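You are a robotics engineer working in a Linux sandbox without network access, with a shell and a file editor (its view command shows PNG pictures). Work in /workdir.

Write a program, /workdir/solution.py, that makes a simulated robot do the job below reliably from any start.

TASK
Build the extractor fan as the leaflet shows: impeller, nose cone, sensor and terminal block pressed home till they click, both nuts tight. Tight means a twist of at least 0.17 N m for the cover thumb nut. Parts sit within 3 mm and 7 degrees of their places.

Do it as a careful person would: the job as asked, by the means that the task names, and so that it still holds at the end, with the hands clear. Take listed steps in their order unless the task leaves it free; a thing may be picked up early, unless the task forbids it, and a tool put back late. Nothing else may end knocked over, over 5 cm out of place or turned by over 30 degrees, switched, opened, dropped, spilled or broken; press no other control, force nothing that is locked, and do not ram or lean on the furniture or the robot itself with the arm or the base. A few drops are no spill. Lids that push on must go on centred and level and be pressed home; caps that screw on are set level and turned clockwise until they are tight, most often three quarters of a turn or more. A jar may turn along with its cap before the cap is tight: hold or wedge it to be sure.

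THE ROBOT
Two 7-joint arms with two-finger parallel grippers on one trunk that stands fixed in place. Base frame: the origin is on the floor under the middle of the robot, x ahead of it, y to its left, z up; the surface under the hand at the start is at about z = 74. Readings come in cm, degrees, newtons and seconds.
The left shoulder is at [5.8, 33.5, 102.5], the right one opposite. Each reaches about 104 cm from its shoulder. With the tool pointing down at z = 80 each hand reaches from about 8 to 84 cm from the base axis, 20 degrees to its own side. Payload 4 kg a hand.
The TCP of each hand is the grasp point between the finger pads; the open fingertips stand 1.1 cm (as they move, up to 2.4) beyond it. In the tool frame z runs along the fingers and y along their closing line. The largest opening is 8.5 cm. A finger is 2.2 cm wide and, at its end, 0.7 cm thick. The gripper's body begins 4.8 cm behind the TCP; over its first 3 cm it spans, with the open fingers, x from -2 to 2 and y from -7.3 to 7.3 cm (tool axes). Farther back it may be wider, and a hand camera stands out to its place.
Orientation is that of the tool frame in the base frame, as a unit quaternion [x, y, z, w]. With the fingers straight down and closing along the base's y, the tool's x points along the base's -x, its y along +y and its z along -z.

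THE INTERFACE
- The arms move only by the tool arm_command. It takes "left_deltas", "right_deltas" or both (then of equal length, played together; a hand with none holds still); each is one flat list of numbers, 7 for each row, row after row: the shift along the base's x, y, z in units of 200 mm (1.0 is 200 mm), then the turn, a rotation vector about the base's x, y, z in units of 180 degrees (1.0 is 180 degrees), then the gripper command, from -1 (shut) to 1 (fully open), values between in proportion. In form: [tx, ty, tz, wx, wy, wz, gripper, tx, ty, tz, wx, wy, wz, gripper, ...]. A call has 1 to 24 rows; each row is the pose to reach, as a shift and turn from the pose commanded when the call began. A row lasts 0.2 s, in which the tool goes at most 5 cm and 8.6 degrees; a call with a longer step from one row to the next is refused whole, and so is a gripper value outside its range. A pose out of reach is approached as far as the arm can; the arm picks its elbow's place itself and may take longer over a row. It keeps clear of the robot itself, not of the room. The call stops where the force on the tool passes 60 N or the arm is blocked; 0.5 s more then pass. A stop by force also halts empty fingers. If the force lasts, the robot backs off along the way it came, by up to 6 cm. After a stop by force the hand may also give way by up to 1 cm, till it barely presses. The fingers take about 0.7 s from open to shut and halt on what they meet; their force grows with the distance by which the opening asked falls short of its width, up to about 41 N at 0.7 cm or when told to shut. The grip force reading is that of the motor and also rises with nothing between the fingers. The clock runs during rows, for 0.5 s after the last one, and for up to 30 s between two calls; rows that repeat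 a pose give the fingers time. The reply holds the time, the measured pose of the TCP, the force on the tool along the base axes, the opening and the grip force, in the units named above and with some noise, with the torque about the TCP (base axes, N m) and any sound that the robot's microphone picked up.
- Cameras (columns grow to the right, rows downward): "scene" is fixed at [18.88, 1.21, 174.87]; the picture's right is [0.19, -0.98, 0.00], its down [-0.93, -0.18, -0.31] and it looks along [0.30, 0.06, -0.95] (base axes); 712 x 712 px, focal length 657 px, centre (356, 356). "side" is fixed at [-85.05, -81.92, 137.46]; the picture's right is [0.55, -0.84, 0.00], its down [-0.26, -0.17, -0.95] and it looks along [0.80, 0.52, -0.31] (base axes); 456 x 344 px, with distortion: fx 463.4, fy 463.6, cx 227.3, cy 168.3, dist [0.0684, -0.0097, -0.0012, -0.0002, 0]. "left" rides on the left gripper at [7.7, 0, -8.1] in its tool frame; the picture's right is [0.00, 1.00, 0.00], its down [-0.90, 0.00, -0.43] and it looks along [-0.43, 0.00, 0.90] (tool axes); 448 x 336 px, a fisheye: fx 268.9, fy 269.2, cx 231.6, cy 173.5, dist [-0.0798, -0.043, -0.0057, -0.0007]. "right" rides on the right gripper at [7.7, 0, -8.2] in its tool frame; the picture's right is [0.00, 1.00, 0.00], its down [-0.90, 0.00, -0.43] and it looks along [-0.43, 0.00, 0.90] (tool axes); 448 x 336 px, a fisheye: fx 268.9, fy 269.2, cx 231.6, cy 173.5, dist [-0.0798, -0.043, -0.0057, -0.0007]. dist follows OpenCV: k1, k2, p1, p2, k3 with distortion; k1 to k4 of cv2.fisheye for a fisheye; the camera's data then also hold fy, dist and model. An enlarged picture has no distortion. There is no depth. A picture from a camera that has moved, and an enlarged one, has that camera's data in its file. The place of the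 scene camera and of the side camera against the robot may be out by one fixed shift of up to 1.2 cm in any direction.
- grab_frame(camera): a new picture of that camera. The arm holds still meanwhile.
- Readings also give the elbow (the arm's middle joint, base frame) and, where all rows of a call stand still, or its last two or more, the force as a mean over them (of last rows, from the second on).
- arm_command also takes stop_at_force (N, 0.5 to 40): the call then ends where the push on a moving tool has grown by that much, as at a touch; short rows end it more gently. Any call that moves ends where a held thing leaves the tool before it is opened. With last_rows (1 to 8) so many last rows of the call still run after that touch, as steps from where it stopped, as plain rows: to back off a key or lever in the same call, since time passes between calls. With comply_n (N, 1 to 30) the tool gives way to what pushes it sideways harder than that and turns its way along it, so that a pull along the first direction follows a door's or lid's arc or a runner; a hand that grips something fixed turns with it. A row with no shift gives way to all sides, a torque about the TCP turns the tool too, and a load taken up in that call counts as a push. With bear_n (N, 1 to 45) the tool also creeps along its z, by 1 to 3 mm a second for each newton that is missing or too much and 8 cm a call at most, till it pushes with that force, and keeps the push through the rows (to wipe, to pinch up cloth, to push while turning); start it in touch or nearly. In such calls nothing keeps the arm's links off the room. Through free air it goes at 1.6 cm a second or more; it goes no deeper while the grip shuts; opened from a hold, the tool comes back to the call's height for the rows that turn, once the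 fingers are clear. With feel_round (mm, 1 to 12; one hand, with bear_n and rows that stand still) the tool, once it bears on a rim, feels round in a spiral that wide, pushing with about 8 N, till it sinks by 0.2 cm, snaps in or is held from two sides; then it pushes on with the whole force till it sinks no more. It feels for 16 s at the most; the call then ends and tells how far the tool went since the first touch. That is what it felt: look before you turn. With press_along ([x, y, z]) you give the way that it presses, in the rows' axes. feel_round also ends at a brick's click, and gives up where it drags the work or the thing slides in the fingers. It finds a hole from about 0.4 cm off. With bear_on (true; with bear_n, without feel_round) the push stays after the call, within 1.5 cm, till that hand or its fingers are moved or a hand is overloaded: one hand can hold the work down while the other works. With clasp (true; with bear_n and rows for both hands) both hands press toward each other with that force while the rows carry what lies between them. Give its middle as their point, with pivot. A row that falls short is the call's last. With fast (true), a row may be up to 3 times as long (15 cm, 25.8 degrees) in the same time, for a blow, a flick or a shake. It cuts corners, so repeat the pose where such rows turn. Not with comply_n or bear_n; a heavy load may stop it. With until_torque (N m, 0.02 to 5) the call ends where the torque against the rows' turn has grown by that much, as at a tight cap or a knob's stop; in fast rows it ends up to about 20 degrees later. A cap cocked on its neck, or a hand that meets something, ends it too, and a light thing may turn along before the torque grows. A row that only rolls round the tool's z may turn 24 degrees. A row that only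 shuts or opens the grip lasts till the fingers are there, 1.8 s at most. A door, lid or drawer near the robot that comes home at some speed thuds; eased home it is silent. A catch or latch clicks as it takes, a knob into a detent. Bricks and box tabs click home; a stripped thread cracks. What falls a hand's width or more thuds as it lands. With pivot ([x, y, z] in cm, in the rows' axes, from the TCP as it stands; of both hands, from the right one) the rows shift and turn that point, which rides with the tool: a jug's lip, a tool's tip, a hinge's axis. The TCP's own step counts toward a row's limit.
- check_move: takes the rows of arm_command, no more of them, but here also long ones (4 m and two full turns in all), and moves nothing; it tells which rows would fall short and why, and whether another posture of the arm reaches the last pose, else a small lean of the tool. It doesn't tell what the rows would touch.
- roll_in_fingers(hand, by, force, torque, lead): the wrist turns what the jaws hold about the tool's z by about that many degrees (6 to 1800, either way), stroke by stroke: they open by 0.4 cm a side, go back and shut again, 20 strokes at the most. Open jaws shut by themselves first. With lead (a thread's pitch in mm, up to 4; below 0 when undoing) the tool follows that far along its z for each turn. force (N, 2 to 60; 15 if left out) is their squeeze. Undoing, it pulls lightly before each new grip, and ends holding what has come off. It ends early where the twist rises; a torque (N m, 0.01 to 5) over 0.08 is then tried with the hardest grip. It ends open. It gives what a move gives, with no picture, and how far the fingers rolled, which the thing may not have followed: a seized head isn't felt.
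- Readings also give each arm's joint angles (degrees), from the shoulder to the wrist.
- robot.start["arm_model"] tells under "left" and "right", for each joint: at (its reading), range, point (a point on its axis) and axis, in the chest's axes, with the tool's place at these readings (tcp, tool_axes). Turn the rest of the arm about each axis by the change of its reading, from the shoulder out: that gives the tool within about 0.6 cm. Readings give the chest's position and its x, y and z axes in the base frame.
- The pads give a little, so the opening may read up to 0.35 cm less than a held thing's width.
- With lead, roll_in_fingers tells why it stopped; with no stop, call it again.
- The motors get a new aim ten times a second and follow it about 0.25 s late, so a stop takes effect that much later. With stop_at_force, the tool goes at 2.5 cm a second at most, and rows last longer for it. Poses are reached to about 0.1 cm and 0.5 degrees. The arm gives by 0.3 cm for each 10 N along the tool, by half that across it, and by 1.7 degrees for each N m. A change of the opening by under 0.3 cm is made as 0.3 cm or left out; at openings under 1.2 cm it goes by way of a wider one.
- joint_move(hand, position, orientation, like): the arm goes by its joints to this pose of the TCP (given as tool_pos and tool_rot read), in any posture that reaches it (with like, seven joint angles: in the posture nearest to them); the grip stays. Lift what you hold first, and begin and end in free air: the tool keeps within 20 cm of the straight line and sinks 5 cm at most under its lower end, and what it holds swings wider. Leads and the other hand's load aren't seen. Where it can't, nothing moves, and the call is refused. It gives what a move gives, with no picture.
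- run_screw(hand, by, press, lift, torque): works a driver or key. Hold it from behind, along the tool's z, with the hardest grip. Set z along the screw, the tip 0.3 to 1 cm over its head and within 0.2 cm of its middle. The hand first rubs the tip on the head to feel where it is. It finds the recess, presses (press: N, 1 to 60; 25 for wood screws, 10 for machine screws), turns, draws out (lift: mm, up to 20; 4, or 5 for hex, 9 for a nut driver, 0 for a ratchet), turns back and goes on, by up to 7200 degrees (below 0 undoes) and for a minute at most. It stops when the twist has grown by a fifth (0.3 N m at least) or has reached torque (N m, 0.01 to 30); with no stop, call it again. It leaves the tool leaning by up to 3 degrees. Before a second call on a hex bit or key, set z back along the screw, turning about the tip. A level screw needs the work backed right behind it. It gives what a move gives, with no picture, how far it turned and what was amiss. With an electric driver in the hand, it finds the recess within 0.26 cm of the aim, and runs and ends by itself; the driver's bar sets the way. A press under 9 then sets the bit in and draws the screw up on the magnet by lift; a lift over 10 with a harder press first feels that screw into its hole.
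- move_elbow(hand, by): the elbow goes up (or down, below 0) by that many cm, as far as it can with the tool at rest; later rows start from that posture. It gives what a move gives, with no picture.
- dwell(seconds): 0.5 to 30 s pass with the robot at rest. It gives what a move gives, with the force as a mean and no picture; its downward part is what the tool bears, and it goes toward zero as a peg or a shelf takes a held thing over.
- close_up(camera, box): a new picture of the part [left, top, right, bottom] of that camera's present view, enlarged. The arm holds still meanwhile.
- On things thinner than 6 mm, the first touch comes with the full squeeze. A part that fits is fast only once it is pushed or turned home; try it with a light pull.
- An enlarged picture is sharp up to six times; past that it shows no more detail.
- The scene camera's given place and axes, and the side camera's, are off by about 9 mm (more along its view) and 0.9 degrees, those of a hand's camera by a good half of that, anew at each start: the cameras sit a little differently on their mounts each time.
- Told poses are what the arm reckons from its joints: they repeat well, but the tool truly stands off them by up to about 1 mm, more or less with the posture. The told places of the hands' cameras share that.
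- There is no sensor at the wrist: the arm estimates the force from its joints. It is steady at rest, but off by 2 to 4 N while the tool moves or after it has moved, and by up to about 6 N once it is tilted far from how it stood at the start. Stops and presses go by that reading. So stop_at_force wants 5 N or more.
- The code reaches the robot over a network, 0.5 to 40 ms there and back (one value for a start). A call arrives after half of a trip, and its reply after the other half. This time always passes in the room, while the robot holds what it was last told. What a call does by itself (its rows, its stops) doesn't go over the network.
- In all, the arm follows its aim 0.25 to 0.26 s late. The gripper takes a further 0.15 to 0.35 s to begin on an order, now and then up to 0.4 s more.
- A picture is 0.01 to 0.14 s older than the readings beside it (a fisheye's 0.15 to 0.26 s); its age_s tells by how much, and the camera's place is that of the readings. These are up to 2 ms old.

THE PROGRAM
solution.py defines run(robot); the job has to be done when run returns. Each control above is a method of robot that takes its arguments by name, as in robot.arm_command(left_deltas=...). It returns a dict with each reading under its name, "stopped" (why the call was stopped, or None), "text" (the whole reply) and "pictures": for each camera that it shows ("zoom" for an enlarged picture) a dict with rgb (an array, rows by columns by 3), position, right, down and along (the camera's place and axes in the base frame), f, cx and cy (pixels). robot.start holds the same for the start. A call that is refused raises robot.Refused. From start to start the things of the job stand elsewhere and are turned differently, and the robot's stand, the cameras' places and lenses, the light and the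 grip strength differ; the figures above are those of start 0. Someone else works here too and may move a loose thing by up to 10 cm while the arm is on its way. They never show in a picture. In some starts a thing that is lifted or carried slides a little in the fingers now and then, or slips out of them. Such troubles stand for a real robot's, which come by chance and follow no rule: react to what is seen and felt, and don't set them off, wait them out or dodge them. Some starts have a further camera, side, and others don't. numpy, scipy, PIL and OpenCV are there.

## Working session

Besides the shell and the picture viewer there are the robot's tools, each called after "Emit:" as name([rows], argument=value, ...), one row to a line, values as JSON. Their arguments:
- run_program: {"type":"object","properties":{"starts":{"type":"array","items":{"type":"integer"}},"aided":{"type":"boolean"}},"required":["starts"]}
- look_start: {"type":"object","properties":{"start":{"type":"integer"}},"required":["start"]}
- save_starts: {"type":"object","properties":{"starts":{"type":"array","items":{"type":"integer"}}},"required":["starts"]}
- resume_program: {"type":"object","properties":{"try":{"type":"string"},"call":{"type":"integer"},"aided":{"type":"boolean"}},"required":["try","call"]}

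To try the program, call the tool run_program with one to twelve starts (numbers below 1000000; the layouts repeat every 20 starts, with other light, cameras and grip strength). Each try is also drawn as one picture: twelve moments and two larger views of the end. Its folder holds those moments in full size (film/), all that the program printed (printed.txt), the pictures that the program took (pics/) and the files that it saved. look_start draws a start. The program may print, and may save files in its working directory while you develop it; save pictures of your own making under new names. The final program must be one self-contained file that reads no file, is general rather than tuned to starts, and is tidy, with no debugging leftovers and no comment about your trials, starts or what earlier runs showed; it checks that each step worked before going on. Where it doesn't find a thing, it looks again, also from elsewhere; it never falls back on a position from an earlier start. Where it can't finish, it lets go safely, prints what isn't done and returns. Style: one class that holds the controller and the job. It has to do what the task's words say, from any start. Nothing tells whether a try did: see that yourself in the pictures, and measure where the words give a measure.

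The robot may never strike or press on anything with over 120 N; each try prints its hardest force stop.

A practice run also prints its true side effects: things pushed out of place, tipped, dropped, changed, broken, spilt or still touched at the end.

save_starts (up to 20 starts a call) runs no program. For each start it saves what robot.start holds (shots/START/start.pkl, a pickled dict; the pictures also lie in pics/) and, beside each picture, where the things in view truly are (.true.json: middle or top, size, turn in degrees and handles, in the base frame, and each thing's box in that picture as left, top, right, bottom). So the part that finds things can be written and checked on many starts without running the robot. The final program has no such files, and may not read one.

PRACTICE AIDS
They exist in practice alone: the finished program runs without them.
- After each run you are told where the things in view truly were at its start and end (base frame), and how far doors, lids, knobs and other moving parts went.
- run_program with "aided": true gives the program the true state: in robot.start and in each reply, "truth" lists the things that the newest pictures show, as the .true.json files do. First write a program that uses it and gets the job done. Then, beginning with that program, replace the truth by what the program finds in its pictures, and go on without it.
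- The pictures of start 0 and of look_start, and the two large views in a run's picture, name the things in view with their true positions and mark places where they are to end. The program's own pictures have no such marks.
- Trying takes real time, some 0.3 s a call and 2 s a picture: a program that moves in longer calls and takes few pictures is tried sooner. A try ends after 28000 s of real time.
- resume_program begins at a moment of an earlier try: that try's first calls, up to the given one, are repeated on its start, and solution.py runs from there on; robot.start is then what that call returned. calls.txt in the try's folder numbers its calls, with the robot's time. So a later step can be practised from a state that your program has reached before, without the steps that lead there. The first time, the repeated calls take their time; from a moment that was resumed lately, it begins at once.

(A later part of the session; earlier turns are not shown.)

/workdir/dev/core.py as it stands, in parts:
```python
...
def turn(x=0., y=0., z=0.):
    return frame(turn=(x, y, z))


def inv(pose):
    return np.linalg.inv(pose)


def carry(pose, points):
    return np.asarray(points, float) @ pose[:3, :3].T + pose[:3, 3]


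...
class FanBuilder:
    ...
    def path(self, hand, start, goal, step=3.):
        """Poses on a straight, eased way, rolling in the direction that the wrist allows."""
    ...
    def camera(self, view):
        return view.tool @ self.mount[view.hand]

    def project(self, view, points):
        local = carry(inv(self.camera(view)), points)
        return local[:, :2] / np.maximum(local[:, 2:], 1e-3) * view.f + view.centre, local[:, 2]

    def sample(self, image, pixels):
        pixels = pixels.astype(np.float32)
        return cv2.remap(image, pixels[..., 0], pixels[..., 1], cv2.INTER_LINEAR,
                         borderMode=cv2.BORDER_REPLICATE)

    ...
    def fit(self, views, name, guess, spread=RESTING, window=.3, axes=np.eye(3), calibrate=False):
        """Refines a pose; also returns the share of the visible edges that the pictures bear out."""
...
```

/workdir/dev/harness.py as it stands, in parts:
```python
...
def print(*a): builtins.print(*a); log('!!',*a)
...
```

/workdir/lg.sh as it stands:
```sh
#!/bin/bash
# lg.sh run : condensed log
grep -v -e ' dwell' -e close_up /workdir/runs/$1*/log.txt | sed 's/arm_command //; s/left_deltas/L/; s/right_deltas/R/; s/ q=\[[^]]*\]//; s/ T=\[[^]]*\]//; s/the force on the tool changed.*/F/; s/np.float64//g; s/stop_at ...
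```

Emit:
resume_program(try="018_start3", call=269, aided=true)

```text
start 3: the program ran to its end; ended at 466 s after 32 calls; force stops 0; side effects: none; picture: runs/020_start3/film.png
truly, at the start (base frame, cm): fan back plate middle [53.2, -2.8, 78.1], turned -89.0 degrees; fan motor middle [45.5, 19.0, 76.3], turned -93.0 degrees; timer board middle [62.5, 18.1, 76.5], turned -93.0 degrees; capacitor middle [65.8, 23.4, 76.3], turned -31.0 degrees; fan cover middle [58.9, -33.5, 78.6], turned -85.0 degrees; impeller middle [51.0, 27.5, 75.7], turned -170.0 degrees; nose cone middle [55.4, 17.6, 75.1], turned 147.0 degrees; humidity sensor middle [65.5, 31.2, 75.0], turned -97.0 degrees; terminal block middle [65.1, 14.8, 75.0], turned 5.0 degrees; cover thumb nut middle [41.8, -28.6, 75.5], turned 116.0 degrees; cover thumb nut middle [46.1, -34.4, 75.5], turned 123.0 degrees; fan cover tray middle [55.5, -33.8, 74.6], turned -85.0 degrees; fan parts tray middle [55.3, 24.5, 74.7], turned -93.0 degrees
truly, at the end (base frame, cm): fan back plate middle [53.3, -2.9, 78.1], turned -89.0 degrees; fan motor middle [53.3, -2.9, 76.4], turned -174.0 degrees; timer board middle [54.6, -9.3, 76.6], turned -89.0 degrees; capacitor middle [48.7, 3.3, 76.4], turned 6.0 degrees; fan cover middle [58.9, -33.5, 78.6], turned -85.0 degrees; impeller middle [53.3, -2.9, 78.5], turned 171.0 degrees; nose cone middle [53.3, -2.9, 80.0], turned -156.0 degrees; humidity sensor middle [53.7, 3.5, 76.2], turned 91.0 degrees; terminal block middle [47.0, -3.0, 76.0], turned 91.0 degrees; cover thumb nut middle [41.8, -28.6, 75.5], turned 116.0 degrees; cover thumb nut middle [46.1, -34.4, 75.5], turned 123.0 degrees; fan parts tray middle [55.3, 24.5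, 74.7], turned -93.0 degrees; fan cover tray middle [55.5, -33.8, 74.6], turned -85.0 degrees; fan leaflet middle [83.3, 3.7, 87.3], turned -94.0 degrees
9 [ 0.   0.  -0.6] [-1.6  3.2 10. ] [ 0.   -0.03 -0.02] [-0.15  0.47  0.11] ['None', 'None']
12 [-0.06  0.13 -0.73] [-1.6  1.9 11.4] [ 0.02 -0.02 -0.02] [-0.17  0.5   0.11] ['None', 'None']
15 [-0.13  0.2  -0.97] [-1.2  1.4 15.4] [ 0.01  0.   -0.03] [-0.22  0.49  0.09] ['None', 'None']
18 [-0.18  0.26 -1.15] [-1.6  1.7 16.8] [ 0.01 -0.01 -0.03] [-0.22  0.48  0.09] ['None', 'None']
21 [-0.24  0.33 -1.43] [-2.3  1.7 21.3] [ 0.01 -0.01 -0.04] [-0.19  0.46  0.1 ] ['None', 'None']
24 [-0.33  0.4  -1.61] [-2.1  1.5 24. ] [ 0.01  0.   -0.05] [-0.2   0.45  0.1 ] ['None', 'None']
27 [-0.42  0.46 -1.81] [-1.8  1.  27. ] [ 0.    0.01 -0.05] [-0.19  0.45  0.09] ['None', 'None']
30 [-0.49  0.5  -2.01] [-1.2  1.3 27.8] [-0.01  0.04 -0.06] [-0.22  0.37  0.09] ['None', 'None']
33 [-0.54  0.55 -2.35] [-0.9  2.  33.9] [-0.01  0.05 -0.12] [-0.14  0.61  0.1 ] ['snap', 'None']
```

```bash
cd /workdir && ./lg.sh 018_start4 | sed -n '/MARK install motor/,$p' | cut -c1-200 | head -52; ls runs/018_start4 | tr '\n' ' '
```

```text
# MARK install motor 59 t 128.40 cpu 49.17
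# choose pick left motor upright_grasps 1.17 open 5.20 hd -81 lean 0 [ 34.  25. -37.]
60 {L: 13} t=132.0 pos=[38.06, 28.06, 81.97] F=[1.6, 1.9, 2.3] w=5.24 g=0.0
# scan[inspect] motor [0.65] | err[0.03 0.04 0.04] yaw=73.0 tilt=0 foot=74.4
# fit[inspect] motor 0.73 [-0.02 -0.06  0.  ] [ 0.   0.  -1.2] | err[0.01 0.08 0.04] yaw=73.0 tilt=0 foot=74.4
63 {L: 1} t=133.9 pos=[38.14, 27.98, 82.01] F=[0.3, 1.6, 1.4] w=5.24 g=0.2
64 {L: 12, sf: 10} t=136.8 pos=[38.1, 27.97, 77.78] F=[-0.2, 1.3, 1.6] w=5.24 g=0.0
65 {L: 1} t=138.5 pos=[38.11, 27.98, 77.79] F=[0.5, 0.6, 1.0] w=3.75 g=35.8
# fit[pick] motor 0.85 [0.01 0.02 0.01] [0. 0. 0.] | err[0.01 0.1  0.04] yaw=73.0 tilt=0 foot=74.4
68 {L: 3} t=140.8 pos=[38.12, 27.99, 79.74] F=[-1.3, 1.6, -1.7] w=3.75 g=35.8
# MARK insert 69 t 141.80 cpu 49.80
70 {L: 19} t=144.5 pos=[40.06, 17.53, 84.22] F=[-0.2, 0.9, 0.9] w=0.0 g=27.6 || stopped in row 11 (left hand): the held thing left the tool; the commanded pose is now the measured one
!! motor: the motor left the fingers
71 {L: 1} t=145.8 pos=[40.06, 17.51, 84.22] F=[-2.4, 1.8, 0.5] w=3.0 g=0.1
72 {L: 4} t=147.2 pos=[40.03, 17.53, 88.26] F=[0.2, 1.0, -2.9] w=3.0 g=0.2
# MARK install motor 73 t 148.20 cpu 49.94
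74 {L: 12} t=151.2 pos=[37.11, 34.7, 107.22] F=[-0.1, -0.5, -2.8] w=8.53 g=0.1
# scan[spot] impeller [1.54 0.77 0.66] | err[-0.08  0.17  0.06] yaw=-87.0 tilt=0 foot=74.4
# fit[spot] impeller 0.88 [ 0.05 -0.03  0.  ] [ 0. -0. -0.] | err[-0.03  0.15  0.06] yaw=-87.0 tilt=0 foot=74.4
# scan[spot] timer board [0.85 0.72 0.49] | err[-0.18  0.17  0.04] yaw=-87.0 tilt=0 foot=74.4
# fit[spot] timer board 0.86 [ 0.11 -0.05 -0.  ] [-0.   0.  -1.3] | err[-0.07  0.13  0.04] yaw=-87.0 tilt=0 foot=74.4
# scan[spot] motor [0.53 0.51 0.25] | err[13.12 21.17  0.44] yaw=93.0 tilt=0 foot=74.0
# scan[spot] terminal block [1.81 1.44 0.37] | err[0.02 0.17 0.02] yaw=-138.0 tilt=90 foot=74.4
# fit[spot] terminal block 0.86 [-0.08 -0.04  0.  ] [ 0.   0.  -0.9] | err[-0.06  0.13  0.02] yaw=-138.0 tilt=90 foot=74.4
# scan[spot] capacitor [1.25 0.86 0.41] | err[0.02 0.17 0.04] yaw=126.0 tilt=0 foot=74.4
# fit[spot] capacitor 0.62 [-0.04 -0.01  0.  ] [-0.   0.  -9.7] | err[-0.01  0.16  0.04] yaw=126.0 tilt=0 foot=74.4
# scan[spot] sensor [1.73 1.07 1.03] | err[-0.08  0.07  0.02] yaw=-175.0 tilt=90 foot=74.4
# fit[spot] sensor 0.86 [ 0.02  0.05 -0.  ] [-0.  -0.  -0.3] | err[-0.06  0.12  0.02] yaw=-175.0 tilt=90 foot=74.4
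# scan[spot] nose cone [0.95 0.81 0.42] | err[0.02 0.17 0.09] yaw=78.0 tilt=0 foot=74.4
# fit[spot] nose cone 1.00 [-0.05 -0.07  0.  ] [ 0.  -0.   6.2] | err[-0.02  0.1   0.09] yaw=78.0 tilt=0 foot=74.4
# scan[spot] motor [0.53 0.51 0.25] | err[13.12 21.17  0.44] yaw=93.0 tilt=0 foot=74.0
# scan[spot] motor [0.43 0.41 0.34] | err[-13.48  -4.93   0.43] yaw=93.0 tilt=0 foot=74.0
# scan[spot] motor [0.63 0.61 0.39] | err[13.02 20.97  0.44] yaw=93.0 tilt=0 foot=74.0
# fit[spot] motor 0.19 [-0.1  0.2 -0. ] [-0. -0.  9.] | err[12.92 21.17  0.44] yaw=93.0 tilt=0 foot=74.0
# choose stand_up left motor slanted_grasps 0.44 open 5.19 hd -52 lean -30 [ 56.  74. -24.]
# choose pick left motor slanted_grasps 0.44 open 5.19 hd -52 lean -30 [ 56.  74. -24.]
77 {L: 13} t=170.5 pos=[51.31, 39.64, 82.0] F=[-0.9, 0.5, 0.4] w=5.24 g=0.0
# scan[inspect] motor [0.19] | err[14.32 20.47  0.44] yaw=93.0 tilt=0 foot=74.0
# fit[inspect] motor 0.26 [ 0.17  0.04 -0.  ] [-0.   0.   2.8] | err[14.49 20.51  0.44] yaw=93.0 tilt=0 foot=74.0
!! motor: the motor is not where it was
80 {L: 1} t=173.0 pos=[51.29, 39.61, 82.04] F=[-2.1, 0.2, 0.7] w=6.24 g=0.2
81 {L: 4} t=174.4 pos=[51.26, 39.59, 86.08] F=[-0.7, 2.9, -1.0] w=6.24 g=0.1
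# MARK install motor 82 t 175.40 cpu 65.40
83 {L: 12} t=178.4 pos=[37.09, 34.68, 107.16] F=[0.1, 1.0, -1.6] w=8.53 g=0.0
# scan[spot] impeller [1.53 0.94 0.63] | err[-0.08  0.17  0.06] yaw=-87.0 tilt=0 foot=74.4
# fit[spot] impeller 0.87 [ 0.05 -0.03 -0.  ] [ 0. -0. -0.] | err[-0.03  0.14  0.06] yaw=-87.0 tilt=0 foot=74.4
# scan[spot] timer board [0.86 0.71 0.49] | err[-0.18  0.17  0.04] yaw=-87.0 tilt=0 foot=74.4
# fit[spot] timer board 0.85 [ 0.1  -0.05 -0.  ] [-0.   0.  -1.4] | err[-0.07  0.12  0.04] yaw=-87.0 tilt=0 foot=74.4
# scan[spot] motor [0.53 0.51 0.25] | err[0.02 0.17 0.44] yaw=93.0 tilt=0 foot=74.0
# scan[spot] terminal block [1.81 1.4  0.35] | err[-0.08  0.17  0.02] yaw=-138.0 tilt=90 foot=74.4
# fit[spot] terminal block 0.86 [ 0.01 -0.05  0.  ] [ 0.   0.  -0.9] | err[-0.06  0.12  0.02] yaw=-138.0 tilt=90 foot=74.4
# scan[spot] capacitor [1.26 0.87 0.4 ] | err[0.02 0.17 0.04] yaw=126.0 tilt=0 foot=74.4
calls.txt d0006.jpg d0030.jpg d0034.jpg d0058.jpg d0062.jpg d0067.jpg d0076.jpg d0079.jpg d0085.jpg d0088.jpg d0091.jpg d0097.jpg d0100.jpg d0106.jpg d0109.jpg film film.png log.txt mark_103.pkl mark_59.pkl mark_69.pkl mark_73.pkl mark_82.pkl mark_94.pkl pics printed.txt solution.py view0006.pkl view0009.pkl view0012.pkl view0015.pkl view0018.pkl view0021.pkl view0024.pkl view0027.pkl view0030.pkl view0034.pkl view0037.pkl view0040.pkl view0043.pkl view0046.pkl view0049.pkl view0052.pkl view0055.pkl view0058.pkl view0062.pkl view0067.pkl view0076.pkl view0079.pkl view0085.pkl view0088.pkl view0091.pkl view0097.pkl view0100.pkl view0106.pkl view0109.pkl 
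```

View /workdir/runs/018_start4/d0076.jpg

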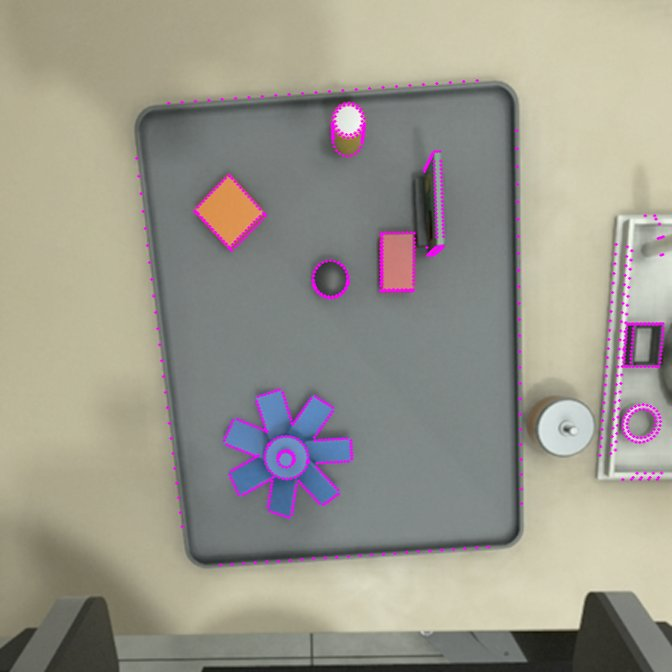

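```bash
cd /workdir && cat > dev/vw.py <<'E'
"""vw.py OUT cols size view.pkl... : raw views montage"""
import sys,pickle,cv2,numpy as np
sys.path[:0]=['/workdir/dev']
from PIL import Image
def load(p):
    d=pickle.load(open(p,'rb')); d['view']['rgb']=cv2.imdecode(d['view']['rgb'],1); return d
if __name__=='__main__':
    out,cols,size=sys.argv[1],int(sys.argv[2]),int(sys.argv[3]); L=sys.argv[4:]
    M=Image.new('RGB',(cols*size,-(-len(L)//cols)*size))
    for i,p in enumerate(L):
        im=load(p)['view']['rgb']; im=(255*(im/255)**.7).astype(np.uint8); M.paste(Image.fromarray(im).resize((size,size),Image.LANCZOS),(i%cols*size,i//cols*size))
    M.save(out)
E
R=runs/018_start3; python3 dev/vw.py /tmp/m.jpg 4 360 $R/view0132.pkl $R/view0142.pkl $R/view0150.pkl $R/view0154.pkl $R/view0164.pkl $R/view0205.pkl $R/view0206.pkl $R/view0272.pkl 2>&1 | tail -1; ls $R/view0[12]*.pkl | tr '\n' ' ' | sed 's/runs.018_start3.//g'
```

```text
FileNotFoundError: [Errno 2] No such file or directory: 'runs/018_start3/view0205.pkl'
view0105.pkl view0109.pkl view0114.pkl view0119.pkl view0120.pkl view0128.pkl view0132.pkl view0137.pkl view0142.pkl view0143.pkl view0150.pkl view0154.pkl view0159.pkl view0164.pkl view0165.pkl view0172.pkl view0176.pkl view0180.pkl view0183.pkl view0188.pkl view0196.pkl view0201.pkl view0206.pkl view0207.pkl view0217.pkl view0224.pkl view0229.pkl view0233.pkl view0236.pkl view0241.pkl view0249.pkl view0254.pkl view0262.pkl view0267.pkl view0272.pkl view0273.pkl view0283.pkl view0290.pkl view0295.pkl 
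```

```bash
cd /workdir && R=runs/018_start3; python3 dev/vw.py /tmp/m.jpg 4 360 $R/view0132.pkl $R/view0142.pkl $R/view0150.pkl $R/view0154.pkl $R/view0164.pkl $R/view0206.pkl $R/view0272.pkl $R/view0290.pkl
```

```text
(no output)
```

View /tmp/m.jpg

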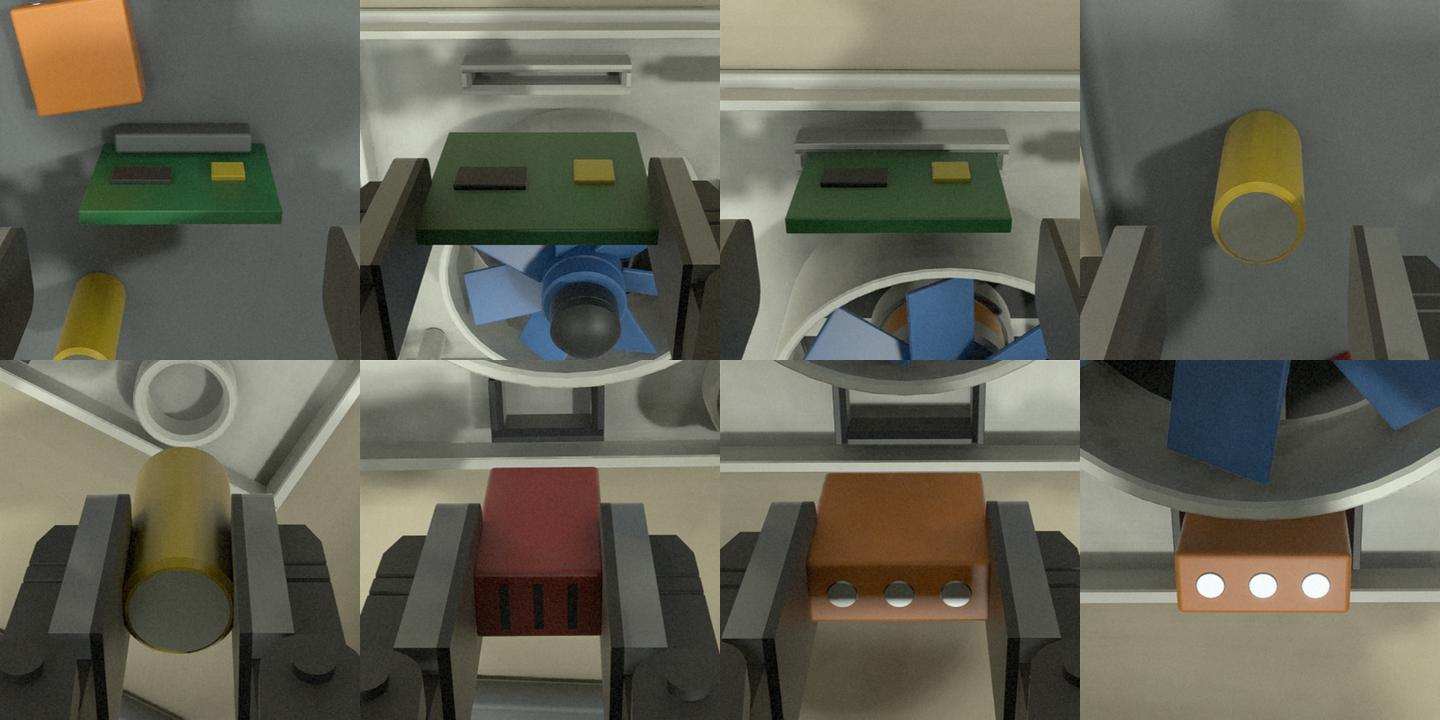

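```bash
cd /workdir
cat > dev/g8.py <<'E'
import sys; sys.path[:0]=['/workdir/dev']
from core import *
from vw import load
import pickle
from PIL import Image
def restore(p,S):
    d=load(p); s=FanBuilder(Record(start=pickle.load(open(f'/workdir/shots/{S}/start.pkl','rb'))))
    for k in('mount','white','where','held','seated','table'): setattr(s,k,d[k])
    v=Record(**d['view']); v.image=cv2.GaussianBlur(10*np.sqrt(v.rgb.astype(np.float32)+4),(0,0),.8)
    return s,v,d['truth']
if __name__=='__main__':
  ims=[]
  for S,p in ((3,'018_start3/view0132'),(3,'018_start3/view0142'),(3,'018_start3/view0150'),(5,'018_start5/view0141'),(5,'018_start5/view0131')):
    import os,glob
    p=f'/workdir/runs/{p}.pkl'
    if not os.path.exists(p): continue
    s,v,T=restore(p,S); n='timer board'
    pose=v.tool@s.held['left'].pose if s.held['left'] else s.where[n]
    pose,sh=s.fit([v],n,pose,(.3,.3,.02,.2,.2,2)); eye=carry(inv(pose),s.camera(v)[:3,3]); side=np.sign(eye[0]); print(sh,eye)
    if side<0: pose=pose@turn(z=180)
    row=[]
    for x in (.19,.3,.36):
        Y,Z=np.meshgrid(np.arange(-2.8,2.8,.02),np.arange(4.4,-.2,-.02)); P=np.c_[np.full(Y.size,x),Y.ravel(),Z.ravel()]
        px=s.project(v,carry(pose,P))[0].reshape(*Y.shape,2); im=(255*(s.sample(v.rgb,px)/255)**.55).astype(np.uint8)
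        im[::25,::3]=255; im[::3,15::25]=255; row.append(im)
    ims.append(np.hstack(row))
  Image.fromarray(np.vstack(ims)).resize((1260,345*len(ims))).save('/tmp/m.png')
E
python3 dev/g8.py
```

```text
0.925 [-7.24343966  0.45286318 16.6253077 ]
0.82 [-7.32874308  0.45489282 13.50661274]
0.9861111111111112 [-7.46793474  0.37272393 16.22947554]
0.83 [-7.73877207  0.18613741 12.54993414]
1.0 [-7.55686184  0.15507781 15.68376959]
```

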